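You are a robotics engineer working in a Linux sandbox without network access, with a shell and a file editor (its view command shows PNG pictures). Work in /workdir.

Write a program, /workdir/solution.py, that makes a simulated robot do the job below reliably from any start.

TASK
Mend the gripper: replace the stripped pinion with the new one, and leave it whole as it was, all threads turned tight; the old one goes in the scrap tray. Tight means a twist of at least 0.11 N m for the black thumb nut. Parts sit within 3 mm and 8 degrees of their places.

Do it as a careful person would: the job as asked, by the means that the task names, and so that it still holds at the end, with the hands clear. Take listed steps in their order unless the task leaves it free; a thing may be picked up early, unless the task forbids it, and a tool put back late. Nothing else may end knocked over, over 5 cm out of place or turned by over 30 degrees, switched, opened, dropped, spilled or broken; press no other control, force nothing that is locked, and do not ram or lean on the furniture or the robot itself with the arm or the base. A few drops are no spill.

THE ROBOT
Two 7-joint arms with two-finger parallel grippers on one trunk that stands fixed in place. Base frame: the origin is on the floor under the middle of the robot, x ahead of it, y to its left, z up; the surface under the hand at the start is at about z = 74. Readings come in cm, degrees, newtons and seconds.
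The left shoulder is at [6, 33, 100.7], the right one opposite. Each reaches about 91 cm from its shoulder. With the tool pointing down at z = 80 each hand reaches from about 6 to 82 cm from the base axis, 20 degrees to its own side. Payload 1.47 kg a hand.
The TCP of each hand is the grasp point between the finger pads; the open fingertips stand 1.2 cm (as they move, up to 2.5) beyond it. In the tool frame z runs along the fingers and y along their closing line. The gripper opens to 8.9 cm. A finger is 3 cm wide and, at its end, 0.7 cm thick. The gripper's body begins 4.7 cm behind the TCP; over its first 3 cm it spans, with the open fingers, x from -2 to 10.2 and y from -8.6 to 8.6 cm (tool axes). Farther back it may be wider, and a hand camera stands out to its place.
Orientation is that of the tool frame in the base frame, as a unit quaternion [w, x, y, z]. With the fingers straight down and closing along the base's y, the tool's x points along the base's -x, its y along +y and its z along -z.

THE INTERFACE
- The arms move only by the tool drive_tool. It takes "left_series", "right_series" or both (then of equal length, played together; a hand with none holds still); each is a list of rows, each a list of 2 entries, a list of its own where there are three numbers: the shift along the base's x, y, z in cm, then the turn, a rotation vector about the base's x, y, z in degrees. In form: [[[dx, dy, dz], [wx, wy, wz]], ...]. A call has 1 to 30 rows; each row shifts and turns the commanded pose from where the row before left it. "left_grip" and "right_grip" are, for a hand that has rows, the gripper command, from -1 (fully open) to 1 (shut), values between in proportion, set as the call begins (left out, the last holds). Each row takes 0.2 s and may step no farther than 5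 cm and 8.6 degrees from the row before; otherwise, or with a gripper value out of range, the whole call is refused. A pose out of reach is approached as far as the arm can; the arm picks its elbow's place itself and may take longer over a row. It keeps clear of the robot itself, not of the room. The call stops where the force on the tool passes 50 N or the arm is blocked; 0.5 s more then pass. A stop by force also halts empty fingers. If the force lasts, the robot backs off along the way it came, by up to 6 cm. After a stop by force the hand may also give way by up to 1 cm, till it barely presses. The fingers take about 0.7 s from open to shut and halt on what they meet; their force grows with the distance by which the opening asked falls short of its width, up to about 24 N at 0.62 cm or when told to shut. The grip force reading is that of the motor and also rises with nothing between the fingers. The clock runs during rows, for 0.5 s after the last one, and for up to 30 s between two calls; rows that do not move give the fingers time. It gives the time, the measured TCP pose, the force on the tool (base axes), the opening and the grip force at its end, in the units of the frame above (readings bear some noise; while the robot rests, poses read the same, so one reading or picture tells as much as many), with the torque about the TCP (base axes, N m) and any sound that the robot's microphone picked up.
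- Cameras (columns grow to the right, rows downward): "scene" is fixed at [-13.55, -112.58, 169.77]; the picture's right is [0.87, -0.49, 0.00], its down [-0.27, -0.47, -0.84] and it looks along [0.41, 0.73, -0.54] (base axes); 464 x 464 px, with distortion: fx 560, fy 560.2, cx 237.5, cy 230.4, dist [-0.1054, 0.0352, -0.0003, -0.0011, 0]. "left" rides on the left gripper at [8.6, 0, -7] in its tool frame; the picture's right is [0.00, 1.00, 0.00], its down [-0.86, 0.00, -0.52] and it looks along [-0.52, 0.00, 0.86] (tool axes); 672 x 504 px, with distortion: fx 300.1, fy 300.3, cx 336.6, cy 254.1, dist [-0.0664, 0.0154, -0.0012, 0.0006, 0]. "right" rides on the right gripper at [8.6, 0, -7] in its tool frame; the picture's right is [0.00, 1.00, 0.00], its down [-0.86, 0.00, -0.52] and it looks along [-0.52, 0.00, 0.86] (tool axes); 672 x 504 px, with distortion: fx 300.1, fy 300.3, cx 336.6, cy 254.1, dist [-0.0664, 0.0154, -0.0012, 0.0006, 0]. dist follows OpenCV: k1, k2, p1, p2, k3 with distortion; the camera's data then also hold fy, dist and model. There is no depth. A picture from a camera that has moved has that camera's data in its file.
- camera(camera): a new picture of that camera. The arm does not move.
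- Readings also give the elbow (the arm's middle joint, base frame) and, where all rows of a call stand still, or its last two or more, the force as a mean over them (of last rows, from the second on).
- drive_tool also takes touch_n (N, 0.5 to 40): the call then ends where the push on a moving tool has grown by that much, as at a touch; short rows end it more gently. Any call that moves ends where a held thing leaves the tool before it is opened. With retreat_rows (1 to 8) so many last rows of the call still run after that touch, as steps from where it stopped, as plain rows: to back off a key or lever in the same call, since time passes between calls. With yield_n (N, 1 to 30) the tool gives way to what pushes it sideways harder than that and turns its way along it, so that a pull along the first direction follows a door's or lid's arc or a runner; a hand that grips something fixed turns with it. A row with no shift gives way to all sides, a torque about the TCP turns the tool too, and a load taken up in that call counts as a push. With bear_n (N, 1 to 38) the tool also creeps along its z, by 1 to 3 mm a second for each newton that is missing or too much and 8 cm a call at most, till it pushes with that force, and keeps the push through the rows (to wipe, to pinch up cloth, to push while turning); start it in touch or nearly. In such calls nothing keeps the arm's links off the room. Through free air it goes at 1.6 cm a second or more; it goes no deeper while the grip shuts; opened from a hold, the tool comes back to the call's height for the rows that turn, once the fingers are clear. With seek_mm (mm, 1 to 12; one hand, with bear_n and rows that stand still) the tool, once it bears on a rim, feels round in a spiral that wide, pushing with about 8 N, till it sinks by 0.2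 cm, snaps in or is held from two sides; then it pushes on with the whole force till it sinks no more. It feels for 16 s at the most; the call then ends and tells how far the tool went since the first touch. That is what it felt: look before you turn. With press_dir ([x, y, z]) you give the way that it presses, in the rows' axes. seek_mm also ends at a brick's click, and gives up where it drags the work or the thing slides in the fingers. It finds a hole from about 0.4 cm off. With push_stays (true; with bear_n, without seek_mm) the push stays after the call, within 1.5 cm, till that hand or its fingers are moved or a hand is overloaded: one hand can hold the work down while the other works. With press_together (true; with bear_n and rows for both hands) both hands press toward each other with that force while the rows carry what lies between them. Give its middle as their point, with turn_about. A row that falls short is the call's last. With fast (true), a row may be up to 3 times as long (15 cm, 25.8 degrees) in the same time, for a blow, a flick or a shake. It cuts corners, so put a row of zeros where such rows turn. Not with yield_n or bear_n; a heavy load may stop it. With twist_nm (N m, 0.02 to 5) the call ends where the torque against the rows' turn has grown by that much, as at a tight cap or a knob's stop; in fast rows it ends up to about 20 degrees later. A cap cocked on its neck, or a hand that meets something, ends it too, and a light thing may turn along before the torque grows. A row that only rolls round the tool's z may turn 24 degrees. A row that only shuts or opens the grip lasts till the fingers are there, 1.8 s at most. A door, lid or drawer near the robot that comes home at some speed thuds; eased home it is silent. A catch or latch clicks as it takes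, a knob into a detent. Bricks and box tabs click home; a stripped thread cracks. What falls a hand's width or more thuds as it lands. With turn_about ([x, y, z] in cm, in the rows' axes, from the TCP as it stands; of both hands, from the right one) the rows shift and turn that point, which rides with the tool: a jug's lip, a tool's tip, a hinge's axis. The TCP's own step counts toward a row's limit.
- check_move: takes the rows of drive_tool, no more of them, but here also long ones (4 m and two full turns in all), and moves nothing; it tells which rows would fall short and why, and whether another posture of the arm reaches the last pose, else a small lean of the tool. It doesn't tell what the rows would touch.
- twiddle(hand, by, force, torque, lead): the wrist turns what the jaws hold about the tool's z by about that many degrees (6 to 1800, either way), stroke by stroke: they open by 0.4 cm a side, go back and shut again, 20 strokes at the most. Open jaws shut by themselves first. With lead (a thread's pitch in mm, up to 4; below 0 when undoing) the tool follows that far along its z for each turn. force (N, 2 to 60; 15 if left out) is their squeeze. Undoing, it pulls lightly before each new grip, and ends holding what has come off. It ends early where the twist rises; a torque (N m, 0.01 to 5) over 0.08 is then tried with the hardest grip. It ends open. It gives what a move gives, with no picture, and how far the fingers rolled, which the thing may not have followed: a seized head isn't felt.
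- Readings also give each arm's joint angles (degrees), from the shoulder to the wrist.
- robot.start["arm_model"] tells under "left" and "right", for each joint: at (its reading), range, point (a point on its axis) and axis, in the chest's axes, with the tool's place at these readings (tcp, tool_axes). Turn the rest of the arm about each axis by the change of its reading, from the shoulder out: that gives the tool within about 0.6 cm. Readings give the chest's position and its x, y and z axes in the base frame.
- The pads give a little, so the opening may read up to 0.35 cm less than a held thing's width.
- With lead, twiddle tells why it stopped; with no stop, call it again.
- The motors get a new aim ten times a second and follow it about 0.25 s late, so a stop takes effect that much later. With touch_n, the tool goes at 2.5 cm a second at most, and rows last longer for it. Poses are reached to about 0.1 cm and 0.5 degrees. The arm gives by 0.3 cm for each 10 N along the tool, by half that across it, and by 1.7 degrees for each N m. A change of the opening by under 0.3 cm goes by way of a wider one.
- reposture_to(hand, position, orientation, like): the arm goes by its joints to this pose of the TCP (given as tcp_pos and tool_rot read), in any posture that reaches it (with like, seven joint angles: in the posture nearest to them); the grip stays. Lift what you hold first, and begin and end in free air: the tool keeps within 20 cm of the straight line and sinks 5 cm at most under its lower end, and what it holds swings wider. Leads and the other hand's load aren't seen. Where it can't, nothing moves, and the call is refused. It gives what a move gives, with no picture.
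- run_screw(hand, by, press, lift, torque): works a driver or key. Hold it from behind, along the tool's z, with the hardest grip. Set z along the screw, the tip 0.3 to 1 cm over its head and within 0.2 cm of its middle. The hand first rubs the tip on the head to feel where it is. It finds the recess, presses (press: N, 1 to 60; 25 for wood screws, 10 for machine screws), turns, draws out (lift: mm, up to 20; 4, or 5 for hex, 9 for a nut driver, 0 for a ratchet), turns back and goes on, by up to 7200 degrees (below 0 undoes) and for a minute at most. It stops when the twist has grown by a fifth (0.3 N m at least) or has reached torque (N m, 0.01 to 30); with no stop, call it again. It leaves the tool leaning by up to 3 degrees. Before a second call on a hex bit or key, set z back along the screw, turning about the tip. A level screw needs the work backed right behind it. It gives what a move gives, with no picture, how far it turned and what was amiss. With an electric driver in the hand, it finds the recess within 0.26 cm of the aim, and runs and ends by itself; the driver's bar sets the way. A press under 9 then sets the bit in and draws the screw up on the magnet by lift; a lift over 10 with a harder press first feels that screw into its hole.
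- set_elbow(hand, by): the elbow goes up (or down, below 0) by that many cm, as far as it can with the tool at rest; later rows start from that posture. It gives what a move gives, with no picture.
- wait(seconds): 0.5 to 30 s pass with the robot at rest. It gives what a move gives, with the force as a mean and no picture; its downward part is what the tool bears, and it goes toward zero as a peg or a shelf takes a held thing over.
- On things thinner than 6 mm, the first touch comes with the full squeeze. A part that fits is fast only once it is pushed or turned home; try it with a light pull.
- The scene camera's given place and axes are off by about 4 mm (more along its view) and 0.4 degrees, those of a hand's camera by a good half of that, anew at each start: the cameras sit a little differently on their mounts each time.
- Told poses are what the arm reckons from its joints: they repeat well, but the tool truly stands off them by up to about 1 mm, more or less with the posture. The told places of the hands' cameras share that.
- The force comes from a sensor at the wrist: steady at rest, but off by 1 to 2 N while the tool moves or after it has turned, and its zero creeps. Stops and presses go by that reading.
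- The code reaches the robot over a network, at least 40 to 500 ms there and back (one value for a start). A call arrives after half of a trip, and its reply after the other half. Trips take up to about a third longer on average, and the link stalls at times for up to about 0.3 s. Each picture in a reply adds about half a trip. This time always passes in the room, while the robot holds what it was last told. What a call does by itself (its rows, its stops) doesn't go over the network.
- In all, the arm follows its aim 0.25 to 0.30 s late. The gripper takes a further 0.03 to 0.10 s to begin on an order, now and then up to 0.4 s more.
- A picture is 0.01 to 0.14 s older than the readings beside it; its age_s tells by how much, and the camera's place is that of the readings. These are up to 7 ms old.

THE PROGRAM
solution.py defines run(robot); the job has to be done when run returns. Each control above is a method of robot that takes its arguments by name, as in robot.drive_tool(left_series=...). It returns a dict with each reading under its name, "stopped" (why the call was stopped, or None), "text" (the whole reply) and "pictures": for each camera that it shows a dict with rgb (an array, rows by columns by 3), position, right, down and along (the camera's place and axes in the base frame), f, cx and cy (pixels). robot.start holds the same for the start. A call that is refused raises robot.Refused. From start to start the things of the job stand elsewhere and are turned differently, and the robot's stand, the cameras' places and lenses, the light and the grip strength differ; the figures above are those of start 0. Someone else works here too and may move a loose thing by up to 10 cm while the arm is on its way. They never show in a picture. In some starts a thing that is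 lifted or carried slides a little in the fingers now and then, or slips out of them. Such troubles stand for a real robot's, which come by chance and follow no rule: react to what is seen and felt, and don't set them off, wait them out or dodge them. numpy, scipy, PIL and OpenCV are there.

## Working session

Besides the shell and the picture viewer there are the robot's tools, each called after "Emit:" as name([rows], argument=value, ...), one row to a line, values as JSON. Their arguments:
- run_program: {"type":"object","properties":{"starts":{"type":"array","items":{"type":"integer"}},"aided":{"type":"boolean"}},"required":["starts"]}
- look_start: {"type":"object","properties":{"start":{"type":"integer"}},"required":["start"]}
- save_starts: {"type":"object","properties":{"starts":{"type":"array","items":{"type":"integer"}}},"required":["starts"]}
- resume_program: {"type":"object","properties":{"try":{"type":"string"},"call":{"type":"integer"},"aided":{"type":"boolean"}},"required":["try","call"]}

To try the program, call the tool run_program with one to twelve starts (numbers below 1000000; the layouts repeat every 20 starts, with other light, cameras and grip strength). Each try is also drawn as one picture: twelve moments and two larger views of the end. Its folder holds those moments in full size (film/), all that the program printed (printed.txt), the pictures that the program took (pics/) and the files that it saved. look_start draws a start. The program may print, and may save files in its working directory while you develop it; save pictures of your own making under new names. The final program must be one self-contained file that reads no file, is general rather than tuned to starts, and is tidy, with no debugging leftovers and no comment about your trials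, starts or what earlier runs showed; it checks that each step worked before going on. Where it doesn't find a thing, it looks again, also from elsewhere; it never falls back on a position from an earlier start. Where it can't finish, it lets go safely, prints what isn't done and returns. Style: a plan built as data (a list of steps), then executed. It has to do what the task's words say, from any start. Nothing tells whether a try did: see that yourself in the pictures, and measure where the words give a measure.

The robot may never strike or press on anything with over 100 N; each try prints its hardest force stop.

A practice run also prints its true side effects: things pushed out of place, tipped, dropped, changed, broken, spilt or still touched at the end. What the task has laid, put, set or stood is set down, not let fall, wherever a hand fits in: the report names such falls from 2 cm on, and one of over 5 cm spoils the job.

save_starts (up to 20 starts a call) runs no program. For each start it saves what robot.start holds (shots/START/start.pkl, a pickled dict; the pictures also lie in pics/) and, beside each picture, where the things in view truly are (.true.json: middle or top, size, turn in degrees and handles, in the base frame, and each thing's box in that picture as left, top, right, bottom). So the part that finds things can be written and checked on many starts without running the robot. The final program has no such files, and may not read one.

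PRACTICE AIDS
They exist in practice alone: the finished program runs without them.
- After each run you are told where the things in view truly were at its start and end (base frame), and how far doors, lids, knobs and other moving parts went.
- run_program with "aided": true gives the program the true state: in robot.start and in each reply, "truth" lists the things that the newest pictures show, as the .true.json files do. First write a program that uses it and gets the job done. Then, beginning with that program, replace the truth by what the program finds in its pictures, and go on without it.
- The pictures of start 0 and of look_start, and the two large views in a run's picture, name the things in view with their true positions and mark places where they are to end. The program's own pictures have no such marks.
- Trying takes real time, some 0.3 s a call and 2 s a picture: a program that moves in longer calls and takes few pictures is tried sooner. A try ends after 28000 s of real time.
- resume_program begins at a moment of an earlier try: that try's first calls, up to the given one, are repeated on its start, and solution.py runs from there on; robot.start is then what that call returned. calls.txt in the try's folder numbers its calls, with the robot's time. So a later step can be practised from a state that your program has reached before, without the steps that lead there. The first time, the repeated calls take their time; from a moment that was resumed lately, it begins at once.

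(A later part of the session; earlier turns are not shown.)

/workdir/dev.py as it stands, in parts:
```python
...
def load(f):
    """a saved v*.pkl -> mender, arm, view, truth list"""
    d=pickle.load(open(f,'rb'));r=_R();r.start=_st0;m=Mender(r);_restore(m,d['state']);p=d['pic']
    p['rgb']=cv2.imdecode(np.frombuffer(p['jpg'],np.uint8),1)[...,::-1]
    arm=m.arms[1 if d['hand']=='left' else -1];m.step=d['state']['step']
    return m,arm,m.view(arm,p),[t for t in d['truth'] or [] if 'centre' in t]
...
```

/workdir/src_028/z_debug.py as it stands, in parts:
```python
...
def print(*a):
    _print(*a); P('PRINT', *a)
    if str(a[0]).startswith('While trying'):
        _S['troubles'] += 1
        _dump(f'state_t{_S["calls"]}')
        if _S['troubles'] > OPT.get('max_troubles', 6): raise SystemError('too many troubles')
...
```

Emit:
run_program(starts=[136,137,138,139,140,141,142,143,144,145,146,147], aided=false)

```text
start 136: the program ran to its end; ended at 1348 s after 661 calls; force stops 0; side effects: none; picture: runs/029_start136/film.png
truly, at the start (base frame, cm): new pinion middle [65.9, -1.8, 76.0], turned 82.0 degrees; grey gear cover middle [58.0, 3.0, 80.6], turned -90.0 degrees; orange gripper finger middle [57.3, -0.4, 83.7], turned -90.0 degrees; black thumb nut middle [60.3, -1.8, 80.8], turned -90.0 degrees; orange gripper finger middle [58.7, 6.4, 83.7], turned 90.0 degrees; black thumb nut middle [55.7, 7.8, 80.8], turned -90.0 degrees; stripped pinion middle [58.0, 2.9, 80.2], turned -90.0 degrees; scrap tray top [56.5, -19.5, 75.2], turned -90.0 degrees; teal gripper body middle [58.0, 3.0, 77.8], turned -90.0 degrees; grey work mat middle [54.5, 3.0, 74.9], turned -90.0 degrees; scrap tray middle [56.5, -19.5, 75.9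], turned -90.0 degrees
truly, at the end (base frame, cm): new pinion middle [58.6, 2.8, 80.2], turned -139.0 degrees; grey gear cover middle [58.6, 2.8, 80.6], turned -89.0 degrees; white toothed rack middle [56.8, 1.4, 80.2], turned -89.0 degrees; white toothed rack middle [60.4, 4.1, 80.2], turned 91.0 degrees; orange gripper finger middle [57.9, -0.7, 83.7], turned -89.0 degrees; black thumb nut middle [61.0, -2.0, 80.8], turned -137.0 degrees; orange gripper finger middle [59.2, 6.2, 83.7], turned 91.0 degrees; black thumb nut middle [56.2, 7.6, 80.8], turned -81.0 degrees; stripped pinion middle [56.6, -19.4, 76.4], turned -107.0 degrees; scrap tray top [56.6, -19.4, 75.2], turned -90.0 degrees; scrap tray middle [56.6, -19.4, 75.9], turned -90.0 degrees
While trying to undo the left nut: the left nut has slipped from the hand
While trying to fit the cover: the cover has slipped from the hand
The gripper is mended and the stripped pinion is in the scrap tray.

start 137: the program ran to its end; ended at 1287 s after 557 calls; force stops 0; side effects: none; picture: runs/029_start137/film.png
truly, at the start (base frame, cm): new pinion middle [32.0, -7.1, 76.0], turned 117.0 degrees; grey gear cover middle [43.0, -7.0, 80.6], turned -90.0 degrees; white toothed rack middle [41.2, -8.3, 80.2], turned -90.0 degrees; orange gripper finger middle [42.3, -10.4, 83.7], turned -90.0 degrees; black thumb nut middle [45.3, -11.8, 80.8], turned -90.0 degrees; orange gripper finger middle [43.7, -3.6, 83.7], turned 90.0 degrees; black thumb nut middle [40.7, -2.2, 80.8], turned -90.0 degrees; stripped pinion middle [43.0, -7.1, 80.2], turned -90.0 degrees; scrap tray top [41.5, -29.5, 75.2], turned -90.0 degrees; scrap tray middle [41.5, -29.5, 75.9], turned -90.0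 degrees; teal gripper body middle [43.0, -7.0, 77.8], turned -90.0 degrees; grey work mat middle [39.5, -7.0, 74.9], turned -90.0 degrees; gripper leaflet middle [74.1, -16.1, 87.3], turned -97.0 degrees
truly, at the end (base frame, cm): new pinion middle [42.7, -6.9, 80.2], turned 138.0 degrees; grey gear cover middle [42.7, -6.9, 80.6], turned -91.0 degrees; white toothed rack middle [40.8, -8.1, 80.2], turned -92.0 degrees; white toothed rack middle [44.6, -5.6, 80.2], turned 89.0 degrees; orange gripper finger middle [41.9, -10.2, 83.7], turned -93.0 degrees; black thumb nut middle [44.9, -11.7, 80.8], turned -101.0 degrees; orange gripper finger middle [43.5, -3.5, 83.7], turned 88.0 degrees; black thumb nut middle [40.5, -2.0, 80.8], turned -57.0 degrees; stripped pinion middle [41.3, -29.3, 76.4], turned -94.0 degrees; scrap tray top [41.5, -29.4, 75.2], turned -90.0 degrees; scrap tray middle [41.5, -29.4, 75.9], turned -90.0 degrees; teal gripper body middle [42.7, -6.9, 77.8], turned -91.0 degrees; grey work mat middle [39.5, -6.9, 74.9], turned -90.0 degrees
The gripper is mended and the stripped pinion is in the scrap tray.

start 138: the program ran to its end; ended at 1315 s after 540 calls; force stops 0; side effects: none; picture: runs/029_start138/film.png
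truly, at the start (base frame, cm): new pinion middle [67.1, 0.3, 76.0], turned -56.0 degrees; grey gear cover middle [58.0, 3.0, 80.6], turned -90.0 degrees; orange gripper finger middle [57.3, -0.4, 83.7], turned -90.0 degrees; black thumb nut middle [60.3, -1.8, 80.8], turned -90.0 degrees; orange gripper finger middle [58.7, 6.4, 83.7], turned 90.0 degrees; black thumb nut middle [55.7, 7.8, 80.8], turned -90.0 degrees; stripped pinion middle [58.0, 2.9, 80.2], turned -90.0 degrees; scrap tray top [56.5, -19.5, 75.2], turned -90.0 degrees; scrap tray middle [56.5, -19.5, 75.9], turned -90.0 degrees; teal gripper body middle [58.0, 3.0, 77.8], turned -90.0 degrees; grey work mat middle [54.5, 3.0, 74.9], turned -90.0 degrees
truly, at the end (base frame, cm): new pinion middle [57.9, 2.9, 80.2], turned -67.0 degrees; grey gear cover middle [57.8, 3.0, 80.6], turned -90.0 degrees; white toothed rack middle [56.0, 1.7, 80.2], turned -90.0 degrees; white toothed rack middle [59.7, 4.1, 80.2], turned 90.0 degrees; orange gripper finger middle [57.1, -0.5, 83.7], turned -91.0 degrees; black thumb nut middle [60.2, -1.8, 80.8], turned -136.0 degrees; orange gripper finger middle [58.6, 6.2, 83.7], turned 90.0 degrees; black thumb nut middle [55.5, 7.8, 80.8], turned -96.0 degrees; stripped pinion middle [56.5, -19.1, 76.4], turned -106.0 degrees; scrap tray top [56.5, -19.4, 75.2], turned -90.0 degrees; scrap tray middle [56.5, -19.4, 75.9], turned -90.0 degrees
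The gripper is mended and the stripped pinion is in the scrap tray.

start 139: the program ran to its end; ended at 1008 s after 540 calls; force stops 0; side effects: none; picture: runs/029_start139/film.png
truly, at the start (base frame, cm): new pinion middle [46.2, 31.6, 76.0], turned -123.0 degrees; grey gear cover middle [43.0, 8.0, 80.6], turned -90.0 degrees; white toothed rack middle [41.1, 6.7, 80.2], turned -90.0 degrees; orange gripper finger middle [42.3, 4.6, 83.7], turned -90.0 degrees; black thumb nut middle [45.3, 3.2, 80.8], turned -90.0 degrees; orange gripper finger middle [43.7, 11.4, 83.7], turned 90.0 degrees; black thumb nut middle [40.7, 12.8, 80.8], turned -90.0 degrees; stripped pinion middle [43.0, 7.9, 80.2], turned -90.0 degrees; scrap tray top [41.5, -14.5, 75.2], turned -90.0 degrees; scrap tray middle [41.5, -14.5, 75.9], turned -90.0 degrees; teal gripper body middle [43.0, 8.0, 77.8], turned -90.0 degrees; grey work mat middle [39.5, 8.0, 74.9], turned -90.0 degrees
truly, at the end (base frame, cm): new pinion middle [43.0, 7.9, 80.2], turned -117.0 degrees; grey gear cover middle [43.1, 7.9, 80.6], turned -92.0 degrees; white toothed rack middle [41.2, 6.7, 80.2], turned -92.0 degrees; white toothed rack middle [45.0, 9.2, 80.2], turned 89.0 degrees; orange gripper finger middle [42.2, 4.6, 83.7], turned -92.0 degrees; black thumb nut middle [45.2, 3.1, 80.8], turned -97.0 degrees; orange gripper finger middle [44.0, 11.3, 83.7], turned 89.0 degrees; black thumb nut middle [40.9, 12.8, 80.8], turned -57.0 degrees; stripped pinion middle [41.4, -14.2, 76.4], turned -94.0 degrees; scrap tray top [41.6, -14.5, 75.2], turned -90.0 degrees; scrap tray middle [41.6, -14.5, 75.9], turned -90.0 degrees; teal gripper body middle [43.0, 7.9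, 77.8], turned -91.0 degrees; grey work mat middle [39.5, 8.0, 74.9], turned -90.0 degrees
The gripper is mended and the stripped pinion is in the scrap tray.

start 140: the program ran to its end; ended at 1082 s after 575 calls; force stops 0; side effects: none; picture: runs/029_start140/film.png
truly, at the start (base frame, cm): new pinion middle [55.7, 26.4, 76.0], turned 147.0 degrees; grey gear cover middle [48.0, 8.0, 80.6], turned -90.0 degrees; white toothed rack middle [46.1, 6.7, 80.2], turned -90.0 degrees; orange gripper finger middle [47.3, 4.6, 83.7], turned -90.0 degrees; black thumb nut middle [50.3, 3.2, 80.8], turned -90.0 degrees; orange gripper finger middle [48.7, 11.4, 83.7], turned 90.0 degrees; black thumb nut middle [45.7, 12.8, 80.8], turned -90.0 degrees; stripped pinion middle [48.0, 7.9, 80.2], turned -90.0 degrees; scrap tray top [46.5, -14.5, 75.2], turned -90.0 degrees; scrap tray middle [46.5, -14.5, 75.9], turned -90.0 degrees; teal gripper body middle [48.0, 8.0, 77.8], turned -90.0 degrees; grey work mat middle [44.5, 8.0, 74.9], turned -90.0 degrees; gripper leaflet middle [79.7, 2.3, 87.3], turned -95.0 degrees
truly, at the end (base frame, cm): new pinion middle [48.2, 8.0, 80.2], turned 145.0 degrees; grey gear cover middle [48.2, 8.0, 80.6], turned -92.0 degrees; white toothed rack middle [46.3, 6.7, 80.2], turned -92.0 degrees; white toothed rack middle [50.1, 9.3, 80.2], turned 89.0 degrees; orange gripper finger middle [47.3, 4.5, 83.7], turned -92.0 degrees; black thumb nut middle [50.3, 3.1, 80.8], turned -157.0 degrees; orange gripper finger middle [49.0, 11.4, 83.7], turned 89.0 degrees; black thumb nut middle [46.0, 12.8, 80.8], turned -58.0 degrees; stripped pinion middle [46.4, -14.2, 76.4], turned -99.0 degrees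; scrap tray top [46.5, -14.5, 75.2], turned -90.0 degrees; scrap tray middle [46.5, -14.5, 75.9], turned -90.0 degrees; teal gripper body middle [48.2, 8.0, 77.8], turned -91.0 degrees; grey work mat middle [44.5, 8.0, 74.9], turned -90.0 degrees
While trying to fit the new pinion: the new pinion is not between the fingers as it should be
The gripper is mended and the stripped pinion is in the scrap tray.

start 141: the program ran to its end; ended at 1188 s after 575 calls; force stops 0; side effects: none; picture: runs/029_start141/film.png
truly, at the start (base frame, cm): new pinion middle [42.2, 17.2, 76.0], turned 171.0 degrees; grey gear cover middle [48.0, 3.0, 80.6], turned -90.0 degrees; white toothed rack middle [46.2, 1.7, 80.2], turned -90.0 degrees; white toothed rack middle [49.8, 4.3, 80.2], turned 90.0 degrees; orange gripper finger middle [47.3, -0.4, 83.7], turned -90.0 degrees; black thumb nut middle [50.3, -1.8, 80.8], turned -90.0 degrees; orange gripper finger middle [48.7, 6.4, 83.7], turned 90.0 degrees; black thumb nut middle [45.7, 7.8, 80.8], turned -90.0 degrees; stripped pinion middle [48.0, 2.9, 80.2], turned -90.0 degrees; scrap tray top [46.5, -19.5, 75.2], turned -90.0 degrees; teal gripper body middle [48.0, 3.0, 77.8], turned -90.0 degrees; scrap tray middle [46.5, -19.5, 75.9], turned -90.0 degrees; grey work mat middle [44.5, 3.0, 74.9], turned -90.0 degrees; gripper leaflet middle [77.4, -3.0, 87.3], turned -81.0 degrees
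truly, at the end (base frame, cm): new pinion middle [48.8, 3.0, 80.2], turned 146.0 degrees; grey gear cover middle [48.8, 3.0, 80.6], turned -89.0 degrees; white toothed rack middle [46.9, 1.6, 80.2], turned -89.0 degrees; white toothed rack middle [50.6, 4.4, 80.2], turned 91.0 degrees; orange gripper finger middle [48.1, -0.5, 83.7], turned -90.0 degrees; black thumb nut middle [51.1, -1.8, 80.8], turned -146.0 degrees; orange gripper finger middle [49.5, 6.4, 83.7], turned 91.0 degrees; black thumb nut middle [46.4, 7.7, 80.8], turned -102.0 degrees; stripped pinion middle [46.6, -19.4, 76.4], turned -105.0 degrees; scrap tray top [46.5, -19.5, 75.2], turned -90.0 degrees; scrap tray middle [46.5, -19.5, 75.9], turned -90.0 degrees
The gripper is mended and the stripped pinion is in the scrap tray.

start 142: the program ran to its end; ended at 991 s after 526 calls; force stops 0; side effects: none; picture: runs/029_start142/film.png
truly, at the start (base frame, cm): new pinion middle [34.4, 9.7, 76.0], turned -76.0 degrees; grey gear cover middle [43.0, 3.0, 80.6], turned -90.0 degrees; white toothed rack middle [41.2, 1.7, 80.2], turned -90.0 degrees; orange gripper finger middle [42.3, -0.4, 83.7], turned -90.0 degrees; black thumb nut middle [45.3, -1.8, 80.8], turned -90.0 degrees; orange gripper finger middle [43.7, 6.4, 83.7], turned 90.0 degrees; black thumb nut middle [40.7, 7.8, 80.8], turned -90.0 degrees; stripped pinion middle [43.0, 2.9, 80.2], turned -90.0 degrees; scrap tray top [41.5, -19.5, 75.2], turned -90.0 degrees; teal gripper body middle [43.0, 3.0, 77.8], turned -90.0 degrees; scrap tray middle [41.5, -19.5, 75.9], turned -90.0 degrees; grey work mat middle [39.5, 3.0, 74.9], turned -90.0 degrees; gripper leaflet middle [74.8, 0.5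, 87.3], turned -74.0 degrees
truly, at the end (base frame, cm): new pinion middle [43.1, 2.7, 80.2], turned -19.0 degrees; grey gear cover middle [43.2, 2.8, 80.6], turned -93.0 degrees; white toothed rack middle [41.2, 1.6, 80.2], turned -93.0 degrees; white toothed rack middle [45.1, 3.9, 80.2], turned 87.0 degrees; orange gripper finger middle [42.2, -0.6, 83.7], turned -93.0 degrees; black thumb nut middle [45.2, -2.2, 80.8], turned -100.0 degrees; orange gripper finger middle [44.1, 6.0, 83.7], turned 88.0 degrees; black thumb nut middle [41.1, 7.6, 80.8], turned -51.0 degrees; stripped pinion middle [41.6, -19.6, 76.4], turned -95.0 degrees; scrap tray top [41.6, -19.5, 75.2], turned -90.0 degrees; scrap tray middle [41.6, -19.5, 75.9], turned -90.0 degrees; teal gripper body middle [43.1, 2.7, 77.8], turned -93.0 degrees; grey work mat middle [39.6, 3.0, 74.9], turned -90.0 degrees
The gripper is mended and the stripped pinion is in the scrap tray.

start 143: the program ran to its end; ended at 1083 s after 576 calls; force stops 0; side effects: none; picture: runs/029_start143/film.png
truly, at the start (base frame, cm): new pinion middle [49.4, 15.0, 76.0], turned 60.0 degrees; grey gear cover middle [48.0, 3.0, 80.6], turned -90.0 degrees; white toothed rack middle [46.2, 1.7, 80.2], turned -90.0 degrees; orange gripper finger middle [47.3, -0.4, 83.7], turned -90.0 degrees; black thumb nut middle [50.3, -1.8, 80.8], turned -90.0 degrees; orange gripper finger middle [48.7, 6.4, 83.7], turned 90.0 degrees; black thumb nut middle [45.7, 7.8, 80.8], turned -90.0 degrees; stripped pinion middle [48.0, 2.9, 80.2], turned -90.0 degrees; scrap tray top [46.5, -19.5, 75.2], turned -90.0 degrees; scrap tray middle [46.5, -19.5, 75.9], turned -90.0 degrees; teal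 gripper body middle [48.0, 3.0, 77.8], turned -90.0 degrees; grey work mat middle [44.5, 3.0, 74.9], turned -90.0 degrees
truly, at the end (base frame, cm): new pinion middle [48.0, 2.8, 80.2], turned 41.0 degrees; grey gear cover middle [48.1, 2.8, 80.6], turned -91.0 degrees; white toothed rack middle [46.1, 1.5, 80.2], turned -91.0 degrees; white toothed rack middle [49.9, 4.1, 80.2], turned 89.0 degrees; orange gripper finger middle [47.2, -0.6, 83.7], turned -92.0 degrees; black thumb nut middle [50.2, -2.1, 80.8], turned -83.0 degrees; orange gripper finger middle [48.9, 6.2, 83.7], turned 89.0 degrees; black thumb nut middle [45.8, 7.6, 80.8], turned -159.0 degrees; stripped pinion middle [46.5, -19.5, 76.4], turned -113.0 degrees; scrap tray top [46.6, -19.4, 75.2], turned -90.0 degrees; scrap tray middle [46.6, -19.4, 75.9], turned -90.0 degrees
The gripper is mended and the stripped pinion is in the scrap tray.

start 144: the program ran to its end; ended at 1153 s after 537 calls; force stops 0; side effects: none; picture: runs/029_start144/film.png
truly, at the start (base frame, cm): new pinion middle [51.4, 23.0, 76.0], turned 118.0 degrees; grey gear cover middle [43.0, 8.0, 80.6], turned -90.0 degrees; white toothed rack middle [41.1, 6.7, 80.2], turned -90.0 degrees; white toothed rack middle [44.8, 9.3, 80.2], turned 90.0 degrees; orange gripper finger middle [42.3, 4.6, 83.7], turned -90.0 degrees; black thumb nut middle [45.3, 3.2, 80.8], turned -90.0 degrees; orange gripper finger middle [43.7, 11.4, 83.7], turned 90.0 degrees; black thumb nut middle [40.7, 12.8, 80.8], turned -90.0 degrees; stripped pinion middle [43.0, 7.9, 80.2], turned -90.0 degrees; scrap tray top [54.6, 6.9, 75.2], turned 105.0 degrees; teal gripper body middle [43.0, 8.0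, 77.8], turned -90.0 degrees; grey work mat middle [39.5, 8.0, 74.9], turned -90.0 degrees; scrap tray middle [54.6, 6.9, 75.9], turned 105.0 degrees
truly, at the end (base frame, cm): new pinion middle [43.1, 8.0, 80.2], turned 91.0 degrees; grey gear cover middle [43.1, 8.0, 80.6], turned -89.0 degrees; white toothed rack middle [41.2, 6.7, 80.2], turned -89.0 degrees; white toothed rack middle [44.9, 9.4, 80.2], turned 91.0 degrees; orange gripper finger middle [42.4, 4.7, 83.7], turned -90.0 degrees; black thumb nut middle [45.5, 3.3, 80.8], turned -73.0 degrees; orange gripper finger middle [43.7, 11.5, 83.7], turned 91.0 degrees; black thumb nut middle [40.7, 12.8, 80.8], turned -51.0 degrees; stripped pinion middle [54.9, 6.7, 76.4], turned -69.0 degrees; scrap tray top [54.7, 7.0, 75.2], turned 105.0 degrees; teal gripper body middle [43.1, 8.1, 77.8], turned -89.0 degrees; grey work mat middle [39.6, 8.1, 74.9], turned -90.0 degrees
The gripper is mended and the stripped pinion is in the scrap tray.

start 145: the program ran to its end; ended at 1136 s after 579 calls; force stops 0; side effects: none; picture: runs/029_start145/film.png
truly, at the start (base frame, cm): new pinion middle [57.3, 17.5, 76.0], turned 34.0 degrees; grey gear cover middle [58.0, 8.0, 80.6], turned -90.0 degrees; orange gripper finger middle [57.3, 4.6, 83.7], turned -90.0 degrees; black thumb nut middle [60.3, 3.2, 80.8], turned -90.0 degrees; orange gripper finger middle [58.7, 11.4, 83.7], turned 90.0 degrees; black thumb nut middle [55.7, 12.8, 80.8], turned -90.0 degrees; stripped pinion middle [58.0, 7.9, 80.2], turned -90.0 degrees; scrap tray top [56.5, -14.5, 75.2], turned -90.0 degrees; scrap tray middle [56.5, -14.5, 75.9], turned -90.0 degrees; teal gripper body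 middle [58.0, 8.0, 77.8], turned -90.0 degrees; grey work mat middle [54.5, 8.0, 74.9], turned -90.0 degrees
truly, at the end (base frame, cm): new pinion middle [59.0, 7.9, 80.2], turned 39.0 degrees; grey gear cover middle [59.0, 8.0, 80.6], turned -91.0 degrees; white toothed rack middle [57.1, 6.6, 80.2], turned -91.0 degrees; white toothed rack middle [60.9, 9.2, 80.2], turned 89.0 degrees; orange gripper finger middle [58.2, 4.4, 83.7], turned -92.0 degrees; black thumb nut middle [61.1, 3.1, 80.8], turned -96.0 degrees; orange gripper finger middle [59.9, 11.3, 83.7], turned 88.0 degrees; black thumb nut middle [56.8, 12.8, 80.8], turned -67.0 degrees; stripped pinion middle [56.5, -14.6, 76.4], turned -106.0 degrees; scrap tray top [56.5, -14.5, 75.2], turned -90.0 degrees; scrap tray middle [56.5, -14.5, 75.9], turned -90.0 degrees
The gripper is mended and the stripped pinion is in the scrap tray.

start 146: the program ran to its end; ended at 1117 s after 547 calls; force stops 0; side effects: none; picture: runs/029_start146/film.png
truly, at the start (base frame, cm): new pinion middle [55.7, 6.1, 76.0], turned 82.0 degrees; grey gear cover middle [48.0, 8.0, 80.6], turned -90.0 degrees; white toothed rack middle [46.2, 6.7, 80.2], turned -90.0 degrees; white toothed rack middle [49.8, 9.3, 80.2], turned 90.0 degrees; orange gripper finger middle [47.3, 4.6, 83.7], turned -90.0 degrees; black thumb nut middle [50.3, 3.2, 80.8], turned -90.0 degrees; orange gripper finger middle [48.7, 11.4, 83.7], turned 90.0 degrees; black thumb nut middle [45.7, 12.8, 80.8], turned -90.0 degrees; stripped pinion middle [48.0, 7.9, 80.2], turned -90.0 degrees; scrap tray top [50.7, -4.3, 75.2], turned -178.0 degrees; scrap tray middle [50.7, -4.3, 75.9], turned -178.0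 degrees; teal gripper body middle [48.0, 8.0, 77.8], turned -90.0 degrees; grey work mat middle [44.5, 8.0, 74.9], turned -90.0 degrees
truly, at the end (base frame, cm): new pinion middle [47.8, 7.8, 80.2], turned 62.0 degrees; grey gear cover middle [47.8, 7.8, 80.6], turned -93.0 degrees; white toothed rack middle [45.9, 6.5, 80.2], turned -93.0 degrees; white toothed rack middle [49.8, 9.1, 80.2], turned 87.0 degrees; orange gripper finger middle [46.9, 4.4, 83.7], turned -93.0 degrees; black thumb nut middle [49.8, 2.8, 80.8], turned -113.0 degrees; orange gripper finger middle [48.8, 11.2, 83.7], turned 86.0 degrees; black thumb nut middle [45.8, 12.7, 80.8], turned -57.0 degrees; stripped pinion middle [50.4, -4.2, 76.4], turned -100.0 degrees; scrap tray top [50.7, -4.2, 75.2], turned -178.0 degrees; teal gripper body middle [47.8, 7.8, 77.8], turned -93.0 degrees; grey work mat middle [44.5, 8.1, 74.9], turned -90.0 degrees
The gripper is mended and the stripped pinion is in the scrap tray.

start 147: the program ran to its end; ended at 1026 s after 534 calls; force stops 0; side effects: none; picture: runs/029_start147/film.png
truly, at the start (base frame, cm): new pinion middle [50.5, 8.1, 76.0], turned -146.0 degrees; grey gear cover middle [58.0, 3.0, 80.6], turned -90.0 degrees; orange gripper finger middle [57.3, -0.4, 83.7], turned -90.0 degrees; black thumb nut middle [60.3, -1.8, 80.8], turned -90.0 degrees; orange gripper finger middle [58.7, 6.4, 83.7], turned 90.0 degrees; black thumb nut middle [55.7, 7.8, 80.8], turned -90.0 degrees; stripped pinion middle [58.0, 2.9, 80.2], turned -90.0 degrees; scrap tray top [68.6, -4.2, 75.2], turned 89.0 degrees; teal gripper body middle [58.0, 3.0, 77.8], turned -90.0 degrees; grey work mat middle [54.5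, 3.0, 74.9], turned -90.0 degrees; scrap tray middle [68.6, -4.2, 75.9], turned 89.0 degrees
truly, at the end (base frame, cm): new pinion middle [58.0, 2.9, 80.2], turned -93.0 degrees; grey gear cover middle [58.0, 2.8, 80.6], turned -93.0 degrees; white toothed rack middle [56.1, 1.7, 80.2], turned -93.0 degrees; white toothed rack middle [60.0, 4.1, 80.2], turned 87.0 degrees; orange gripper finger middle [57.2, -0.4, 83.7], turned -93.0 degrees; black thumb nut middle [60.1, -2.0, 80.8], turned -148.0 degrees; orange gripper finger middle [58.9, 6.3, 83.7], turned 87.0 degrees; black thumb nut middle [56.0, 7.8, 80.8], turned -60.0 degrees; stripped pinion middle [68.4, -4.0, 76.4], turned -127.0 degrees; scrap tray top [68.6, -4.2, 75.2], turned 89.0 degrees
The gripper is mended and the stripped pinion is in the scrap tray.
```

```bash
cd /workdir; cat > offs029.py <<'E'
import numpy as np
# pinion, cover, rackR, rackL, fingerR, nutR, fingerL, nutL ; yaws cover, rackR, fingerR, fingerL ; old pinion, tray
D={136:([58.6,2.8, 58.6,2.8, 56.8,1.4, 60.4,4.1, 57.9,-.7, 61.0,-2.0, 59.2,6.2, 56.2,7.6],[-89,-89,-89,91],[56.6,-19.4,56.6,-19.4]),
137:([42.7,-6.9,42.7,-6.9,40.8,-8.1,44.6,-5.6,41.9,-10.2,44.9,-11.7,43.5,-3.5,40.5,-2.0],[-91,-92,-93,88],[41.3,-29.3,41.5,-29.4]),
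138:([57.9,2.9,57.8,3.0,56.0,1.7,59.7,4.1,57.1,-.5,60.2,-1.8,58.6,6.2,55.5,7.8],[-90,-90,-91,90],[56.5,-19.1,56.5,-19.4]),
139:([43.0,7.9,43.1,7.9,41.2,6.7,45.0,9.2,42.2,4.6,45.2,3.1,44.0,11.3,40.9,12.8],[-92,-92,-92,89],[41.4,-14.2,41.6,-14.5]),
140:([48.2,8.0,48.2,8.0,46.3,6.7,50.1,9.3,47.3,4.5,50.3,3.1,49.0,11.4,46.0,12.8],[-92,-92,-92,89],[46.4,-14.2,46.5,-14.5]),
141:([48.8,3.0,48.8,3.0,46.9,1.6,50.6,4.4,48.1,-.5,51.1,-1.8,49.5,6.4,46.4,7.7],[-89,-89,-90,91],[46.6,-19.4,46.5,-19.5]),
142:([43.1,2.7,43.2,2.8,41.2,1.6,45.1,3.9,42.2,-.6,45.2,-2.2,44.1,6.0,41.1,7.6],[-93,-93,-93,88],[41.6,-19.6,41.6,-19.5]),
143:([48.0,2.8,48.1,2.8,46.1,1.5,49.9,4.1,47.2,-.6,50.2,-2.1,48.9,6.2,45.8,7.6],[-91,-91,-92,89],[46.5,-19.5,46.6,-19.4]),
144:([43.1,8.0,43.1,8.0,41.2,6.7,44.9,9.4,42.4,4.7,45.5,3.3,43.7,11.5,40.7,12.8],[-89,-89,-90,91],[54.9,6.7,54.7,7.0]),
145:([59.0,7.9,59.0,8.0,57.1,6.6,60.9,9.2,58.2,4.4,61.1,3.1,59.9,11.3,56.8,12.8],[-91,-91,-92,88],[56.5,-14.6,56.5,-14.5]),
146:([47.8,7.8,47.8,7.8,45.9,6.5,49.8,9.1,46.9,4.4,49.8,2.8,48.8,11.2,45.8,12.7],[-93,-93,-93,86],[50.4,-4.2,50.7,-4.2]),
147:([58.0,2.9,58.0,2.8,56.1,1.7,60.0,4.1,57.2,-.4,60.1,-2.0,58.9,6.3,56.0,7.8],[-93,-93,-93,87],[68.4,-4.0,68.6,-4.2])}
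N=np.array([[0,0],[0,0],[-1.85,-1.3],[1.85,1.3],[-.7,-3.4],[2.3,-4.8],[.7,3.4],[-2.3,4.8]])
for n,(p,y,t) in D.items():
    P=np.array(p).reshape(-1,2);k=[0,1,5,7];c=P[k].mean(0)
    z=(P[k]-c)@[1,1j];a=np.angle((z*np.conj(N[k]@[1,1j])).sum())
    e=np.abs(((P-c)@[1,1j])*np.exp(-1j*a)-N@[1,1j])
    dy=np.array(y)-[-90,-90,-90,90]-np.degrees(a)
    print(n,'mm',np.round(e*10,1),'max deg',round(abs(dy).max(),1),'old pinion from tray middle cm',round(np.hypot(t[0]-t[2],t[1]-t[3]),1))
E
python3 offs029.py; for s in $(seq 136 147); do echo -n "$s twist stops: "; grep -i -c "twist_nm" runs/029_start$s/calls.txt; done; grep -m2 "twist_nm" runs/029_start136/calls.txt | cut -c1-400; cmp solution.py runs/029_start136/solution.py && echo same
```

```text
136 mm [0.  0.  0.7 0.4 1.1 0.4 0.4 0.4] max deg 0.0 old pinion from tray middle cm 0.0
137 mm [0.3 0.3 0.4 0.3 0.7 0.2 0.3 0.3] max deg 1.8 old pinion from tray middle cm 0.2
138 mm [0.9 0.6 0.4 1.9 1.  0.1 2.  0.5] max deg 1.5 old pinion from tray middle cm 0.3
139 mm [0.6 0.6 0.4 0.7 0.7 0.4 1.5 0.1] max deg 0.7 old pinion from tray middle cm 0.4
140 mm [0.4 0.4 0.3 0.9 1.2 0.3 0.5 0.4] max deg 0.7 old pinion from tray middle cm 0.3
141 mm [0.4 0.4 0.7 1.  0.7 0.4 0.7 0.5] max deg 0.7 old pinion from tray middle cm 0.1
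142 mm [0.6 0.9 0.9 0.5 0.9 0.2 1.2 0.4] max deg 0.9 old pinion from tray middle cm 0.1
143 mm [0.4 0.8 0.5 0.6 0.5 0.4 1.1 0.3] max deg 0.8 old pinion from tray middle cm 0.1
144 mm [0.3 0.3 0.8 0.4 1.1 0.3 0.7 0.2] max deg 1.2 old pinion from tray middle cm 0.4
145 mm [0.6 0.6 1.1 0.4 1.7 0.4 1.3 0.2] max deg 0.7 old pinion from tray middle cm 0.1
146 mm [0.3 0.3 1.  1.6 0.3 0.4 1.2 0.1] max deg 0.6 old pinion from tray middle cm 0.3
147 mm [0.4 0.8 0.3 0.6 1.  0.4 0.6 0.3] max deg 0.1 old pinion from tray middle cm 0.3
136 twist stops: 0
137 twist stops: 0
138 twist stops: 0
139 twist stops: 0
140 twist stops: 0
141 twist stops: 0
142 twist stops: 0
143 twist stops: 0
144 twist stops: 0
145 twist stops: 0
146 twist stops: 0
147 twist stops: 0
same
```

View /workdir/runs/029_start136/film.png

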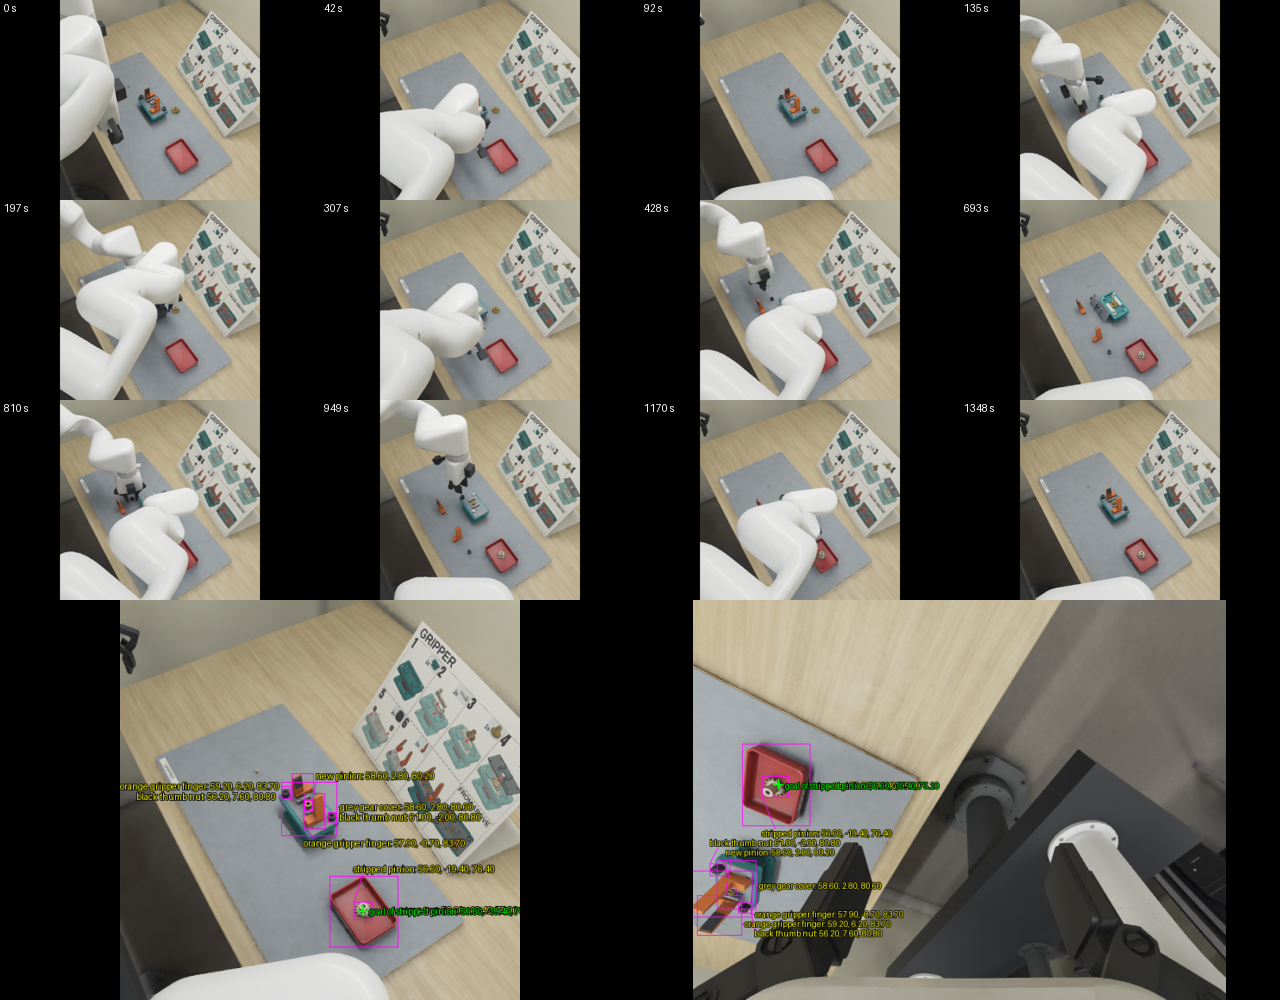

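```bash
cd /workdir && sed -n '1,4p;400,404p' runs/029_start142/calls.txt | cut -c1-200; cut -d' ' -f2- runs/029_start142/calls.txt | sed 's/[0-9.]\+//g' | sort | uniq -c | sort -rn | head; grep -n "def roll" -A16 solution.py; grep -n "def drive" -A32 solution.py | head -60; ls runs/029_start142/film
```

```text
1 7.1 s drive_tool
2 8.1 s reposture_to
3 14.8 s drive_tool
4 15.9 s reposture_to
400 765.5 s camera
401 767.2 s drive_tool
402 769.3 s drive_tool
403 771.3 s drive_tool
404 772.3 s drive_tool
    420  s drive_tool
     87  s camera
     14  s reposture_to
      5  s check_move
742:    def roll(self, angle, gap=None, to=None, pace=23.5, **options):
743-        """Set the gap, step to the point `to`, then roll about the fingers (counter-clockwise from above)."""
744-        start = tool_pose(self.aim)
745-        count = int(abs(angle) / pace) + 1
746-        step = ZERO if to is None else to - self.aim[:3]
747-        rows = [np.zeros(6)] * (gap is not None) + [np.r_[step, ZERO]] * (to is not None)
748-        rows += [np.r_[ZERO, -start[:3, 2] * angle / count]] * count
749-        if not self.drive(rows, gap, **options):
750-            self.aim = self.measured.copy()
751-            return False
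752-        self.aim = self.coordinates(pose(step) @ start @ pose(yaw=-angle), self.wrist)
753-        if abs(self.aim[3] - self.measured[3]) > 3:
754-            self.aim = self.measured.copy()
755-        return True
756-
757-    def wiggle(self, radius, swing, press=3.0):
758-        """Go once round a small circle, swinging the yaw to and fro, while pressing lightly."""
690:    def drive(self, rows, gap=None, **options):
691-        """Play the rows. Gives False if they ended at the touch or twist asked for."""
692-        options[self.name + "_series"] = np.reshape(rows, (-1, 2, 3)).astype(float).tolist()
693-        if gap is not None:
694-            options[self.name + "_grip"] = float(np.clip(1 - 2 * gap / FULL_GAP, -1, 1))
695-        self.call(self.robot.drive_tool, **options)
696-        if self.load and ("left the tool" in self.stop or self.gap < self.load_width - 0.7):
697-            part, self.load = self.load, None
698-            part.put(part.pose)
699-            part.lost = True
700-            self.aim = self.measured.copy()
701-            with suppress(Trouble):
702-                self.grip(self.load_width + 1.2)
703-            raise Trouble(f"the {part.name} has slipped from the hand")
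704-        if self.stop and ("asked" not in self.stop or "other arm" in self.stop):
705-            self.aim = self.measured.copy()
706-            raise Trouble(self.stop)
707-        return not self.stop
708-
709-    def way(self, goals, pace, turn=8.3):
710-        """Coordinates in even steps from the aim through the goals, with a rest at each goal."""
711-        way = [self.aim]
712-        for goal in goals:
713-            step = self.coordinates(goal) - way[-1]
714-            count = int(max(length(step[:3]) / pace, np.abs(step[3:]).sum() / turn)) + 1
715-            way += [way[-1] + step * min(k + 1, count) / count for k in range(count + 1)]
716-        return np.array(way)
717-
718-    def move(self, *goals, pace=3.0, touch=None):
719-        """Go through the poses at `pace` cm a row. Gives False if a push of `touch` N ended it."""
720-        way = self.way(goals, pace)
721-        for first in range(0, len(way) - 1, 30):
722-            leg = way[first:first + 31]
00_0s.png
01_42s.png
02_86s.png
03_125s.png
04_180s.png
05_250s.png
06_310s.png
07_431s.png
08_597s.png
09_741s.png
10_869s.png
11_991s.png
```

```bash
cd /workdir && python3 - <<'E'
import cv2,glob,numpy as np
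ims=[]
for s in range(136,148):
    f=sorted(glob.glob(f'runs/029_start{s}/pics/*_left.png'))[-2]
    im=cv2.imread(f)[::-1,::-1][90:390,166:506].copy()
    im=np.clip(255*(im/255)**.8,0,255).astype(np.uint8)
    cv2.putText(im,str(s),(5,292),0,.7,(0,255,255),2);ims.append(im)
cv2.imwrite('v/end029.png',np.vstack([np.hstack(ims[i:i+4]) for i in (0,4,8)]))
E
```

```text
(no output)
```

View /workdir/v/end029.png

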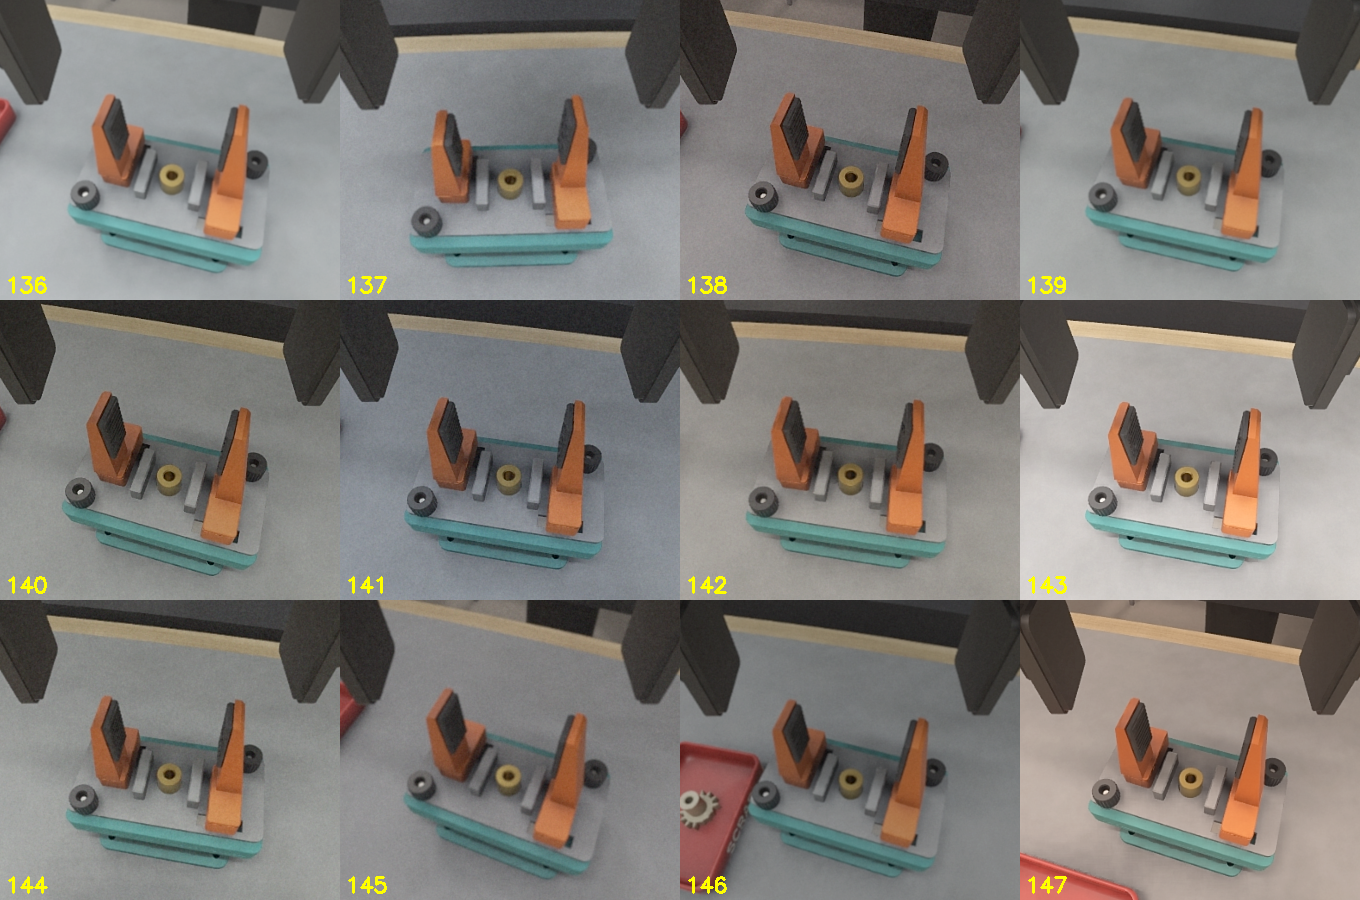

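```bash
cd /workdir && cat tight.py; python3 tight.py 023 2>&1 | cut -c1-200 | head -30; python3 tight.py 028 2>&1 | cut -c1-200 | head -30
```

```text
import re,glob,sys,numpy as np
for d in sorted(glob.glob(f'runs/{sys.argv[1]}_*')):
    out={};prev={}
    for l in open(d+'/log.txt'):
        if l.startswith('=== STEP'): step=l.split()[2]
        m=re.search(r'^#\d+ \S+ (\w) n.* -> \[(.*?)\] \[(.*?)\] F \[(.*?)\] Tz (\S+) g (\S+) (\S+)',l)
        if m and step in('12','13'):
            yaw=eval(m[3])[0];dy=(prev.get(m[1],0)-yaw)%360;prev[m[1]]=yaw
            o=out.setdefault(step,[])
            if 'twist_nm' in l: o.append(f"{dy:.0f}{'!' if 'stopped' in l else ''}"+(f"({m[5]})" if 'stopped' in l else ''));g=m[7];fin='stopped' in l
            elif o and fin and float(m[6])<2: o.append(f"+{dy:.0f}({m[5]})");fin=False
    for s,o in out.items(): print(d[-3:],s,g,*o)
t40 12 28.3 132 131 132 131 132 132 132 132 132 132 131 131 131 131 131 130 79!(-0.11) +52(-0.08) 3!(-0.05) +70(0.12) 4!(-0.06)
t40 13 28.3 103 104 103 103 103 103 103 103 103 103 103 104 104 103 104 104 104 103 104 103 103 11!(-0.1) +70(0.26) 2!(-0.04) +70(0.03) 2!(-0.06)
t42 12 28.1 125 123 124 123 123 123 123 124 123 123 123 124 123 123 124 124 123 96!(-0.1) +26(0.2) 22!(-0.07) +70(0.11) 24!(-0.07)
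t42 13 28.1 106 106 106 106 106 107 106 106 107 107 107 107 107 108 107 108 108 108 108 108 60!(-0.13) +48(0.03) 3!(-0.11) +70(0.05) 4!(-0.07)
t47 12 28.1 130 133 133 133 133 132 133 133 133 133 133 133 133 133 133 133 52!(-0.09) +70(0.29) 29!(0.01) +70(0.09) 2!(-0.03)
t47 13 28.1 117 119 119 119 120 120 119 120 121 121 121 122 121 122 121 122 122 122 10!(-0.08) +70(0.21) 29!(-0.02) +70(0.12) 30!(-0.04)
t49 12 27.8 135 135 136 135 135 135 135 135 136 135 136 135 135 135 135 135 7!(-0.09) +70(0.22) 21!(-0.06) +70(0.13) 22!(-0.07)
t49 13 27.8 92 92 92 92 92 92 92 93 93 92 93 93 92 93 93 92 93 93 93 93 93 94 94 90!(-0.04) +2(0.1) 5!(-0.13) +69(0.2) 19!(-0.05)
t50 12 27.6 121 122 122 122 122 122 122 122 122 121 122 122 122 122 122 122 122 122 13!(-0.01) +70(0.1) 18!(-0.06) +70(0.1) 20!(-0.07)
t50 13 27.6 120 121 121 121 121 121 121 120 120 121 120 121 121 121 121 122 121 121 16!(-0.11) +69(0.23) 1!(-0.02) +70(0.01) 1!(-0.03)
t51 12 22.0 125 123 123 123 123 123 123 123 123 123 123 123 123 122 123 122 123 97!(-0.08) +25(0.09) 18!(0.02) +70(0.07) 19!(-0.02)
t51 13 22.0 107 108 109 108 109 109 109 110 109 109 109 110 110 110 110 110 111 110 111 105!(-0.09) +5(0.12) 21!(-0.05) +69(0.1) 28!(-0.03)
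t53 12 21.7 133 134 133 134 133 134 134 133 134 134 135 134 135 134 134 134 17!(-0.05) +70(0.15) 27!(-0.05) +70(0.14) 28!(-0.01)
t53 13 21.7 109 109 109 110 109 109 109 109 109 109 110 109 109 108 109 110 110 108 109 108 22!(-0.09) +70(0.12) 29!(0.0) +70(0.05) 31!(0.06)
t56 12 28.0 130 132 132 132 132 132 132 132 132 132 133 133 133 133 132 132 49!(-0.1) +70(0.18) 18!(-0.06) +70(0.1) 19!(-0.03)
t56 13 28.0 119 120 119 119 120 121 120 121 120 121 120 121 121 121 122 121 122 122 17!(-0.05) +70(0.15) 1!(0.01) +70(0.01) 2!(0.0)
124 12 27.9 134 133 133 133 133 133 132 133 133 133 134 132 133 133 133 94!(-0.06) +38(0.17) 23!(0.0) +70(0.12) 23!(-0.03)
124 13 27.9 101 102 101 103 103 102 103 103 104 104 104 105 105 105 105 106 105 106 106 106 48!(-0.01) +58(0.14) 8!(-0.04) +70(0.08) 9!(-0.03)
125 12 26.5 135 135 135 136 136 135 135 135 135 135 135 135 135 135 135 119!(-0.06) +15(0.21) 1!(-0.09) +70(0.16) 7!(-0.03)
125 13 26.5 116 116 116 116 116 117 117 117 117 117 117 117 118 119 118 119 118 119 28!(-0.07) +70(0.08) 3!(-0.06) +70(0.07) 1!(-0.1)
126 12 27.9 132 132 132 132 132 132 131 132 132 132 132 132 132 131 131 120!(-0.1) +11(0.17) 1!(-0.01) +70(-0.02) 1!(0.01)
126 13 27.9 104 105 105 105 105 105 105 105 105 105 105 106 106 106 105 106 106 106 107 106 29!(-0.02) +70(0.09) 1!(0.0) +70(-0.05) 1!(0.05)
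127 12 28.0 130 132 133 133 133 132 133 133 134 134 133 134 134 134 134 134 22!(-0.04) +70(0.14) 1!(-0.04) +70(0.06) 1!(0.04)
127 13 28.0 120 120 120 120 120 120 121 121 121 121 121 120 121 121 121 121 121 85!(-0.08) +36(0.22) 1!(-0.04) +70(0.06) 1!(0.01)
128 12 23.0 132 131 131 132 132 131 131 131 131 131 131 132 131 131 131 131 70!(-0.05) +62(0.08) 27!(-0.01) +70(0.01) 28!(-0.05)
128 13 23.0 106 106 105 105 106 105 106 106 106 106 106 106 106 106 106 107 107 106 106 106 29!(-0.08) +69(0.13) 2!(0.0) +70(0.04) 1!(0.05)
129 12 20.9 135 135 135 136 135 136 136 135 135 135 136 135 136 135 136 123!(-0.05) +12(0.18) 1!(0.04) +70(0.09) 2!(0.03)
129 13 20.9 93 94 94 94 94 94 94 94 94 94 94 93 94 94 94 94 94 94 94 94 95 94 94 94 16!(-0.09) +70(0.05) 25!(-0.02) +70(0.03) 27!(0.0)
130 12 27.5 118 118 119 118 118 118 119 118 119 120 119 120 120 120 120 120 120 115!(0.01) +5(0.19) 2!(-0.06) +70(0.1) 3!(-0.04)
130 13 27.5 124 124 125 125 125 125 124 125 125 125 125 126 126 125 124 126 126 14!(0.01) +70(0.16) 21!(-0.08) +70(0.1) 22!(-0.06)
131 12 27.8 124 123 123 123 122 122 122 123 122 122 122 123 122 123 121 122 122 64!(-0.1) +57(0.0) 1!(0.01) +70(0.11) 2!(0.01)
131 13 27.8 114 116 116 116 116 116 118 118 118 120 120 120 120 121 121 121 121 117!(-0.06) +4(0.2) 22!(-0.16) +70(0.19) 1!(-0.07)
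132 12 23.8 126 127 127 127 127 127 127 127 127 127 128 127 127 127 127 128 113!(-0.09) +13(0.14) 35!(-0.01) +70(0.09) 3!(-0.04)
132 13 23.8 112 114 114 114 114 114 114 114 114 114 114 114 114 114 114 114 114 114 114 36!(-0.11) +69(0.13) 3!(0.02) +70(0.07) 4!(-0.02)
133 12 22.2 133 134 133 134 133 133 134 135 135 135 135 135 135 135 135 108!(-0.08) +27(0.14) 31!(0.04) +70(0.09) 32!(-0.03)
133 13 22.2 110 110 110 111 111 111 110 110 110 110 110 110 111 110 111 110 110 110 111 92!(-0.07) +17(0.14) 16!(0.01) +70(0.08) 18!(-0.02)
134 12 28.5 135 135 136 135 135 135 136 136 135 135 135 136 135 135 135 100!(-0.05) +34(0.08) 25!(-0.02) +70(0.11) 26!(-0.05)
134 13 28.5 95 95 96 96 95 95 95 95 96 96 96 96 95 97 96 96 96 96 96 97 98 97 97 62!(-0.11) +36(0.08) 33!(-0.02) +65(0.1) 1!(-0.02)
135 12 27.5 111 110 110 110 110 110 110 110 110 110 110 111 110 111 110 111 110 111 111 37!(-0.07) +70(0.18) 9!(-0.08) +70(0.07) 11!(-0.05)
135 13 27.5 120 121 121 121 121 122 121 121 121 121 121 121 122 121 121 122 122 74!(-0.04) +46(0.09) 1!(-0.09) +70(0.02) 1!(-0.04)
```

```bash
cd /workdir && python3 - <<'E'
import cv2,glob,numpy as np,json,os
fs=sorted(glob.glob('runs/029_start140/pics/*t.png'))
k=[i for i,f in enumerate(fs) if int(os.path.basename(f)[:3])>280 and 'left' in f and json.load(open(f[:-3]+'json'))['position'][1]>30]
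print([ (os.path.basename(fs[i]),np.round(json.load(open(fs[i][:-3]+'json'))['position'],1).tolist()) for i in range(k[0]-1,k[0]+11)])
ims=[]
for f in fs[k[0]-1:k[0]+11]:
    im=cv2.resize(cv2.imread(f)[::-1,::-1],None,fx=.5,fy=.5,interpolation=cv2.INTER_AREA)
    cv2.putText(im,os.path.basename(f)[:-4],(5,245),0,.6,(0,255,255),2);ims.append(im)
cv2.imwrite('v/p140.png',np.vstack([np.hstack(ims[i:i+4]) for i in (0,4,8)]))
E
```

```text
[('319_left.png', [56.5, 7.8, 93.8]), ('322_left.png', [55.6, 35.0, 91.0]), ('333_left.png', [50.5, 33.1, 97.8]), ('335_left.png', [62.5, 31.5, 97.8]), ('337_left.png', [61.0, 19.5, 97.8]), ('339_left.png', [48.9, 21.1, 97.8]), ('341_left.png', [48.2, 29.6, 97.8]), ('343_left.png', [60.3, 30.3, 97.8]), ('345_left.png', [59.7, 42.5, 97.8]), ('347_left.png', [47.5, 41.7, 97.8]), ('350_left.png', [56.6, 7.8, 93.8]), ('353_left.png', [54.0, 44.5, 91.1])]
```

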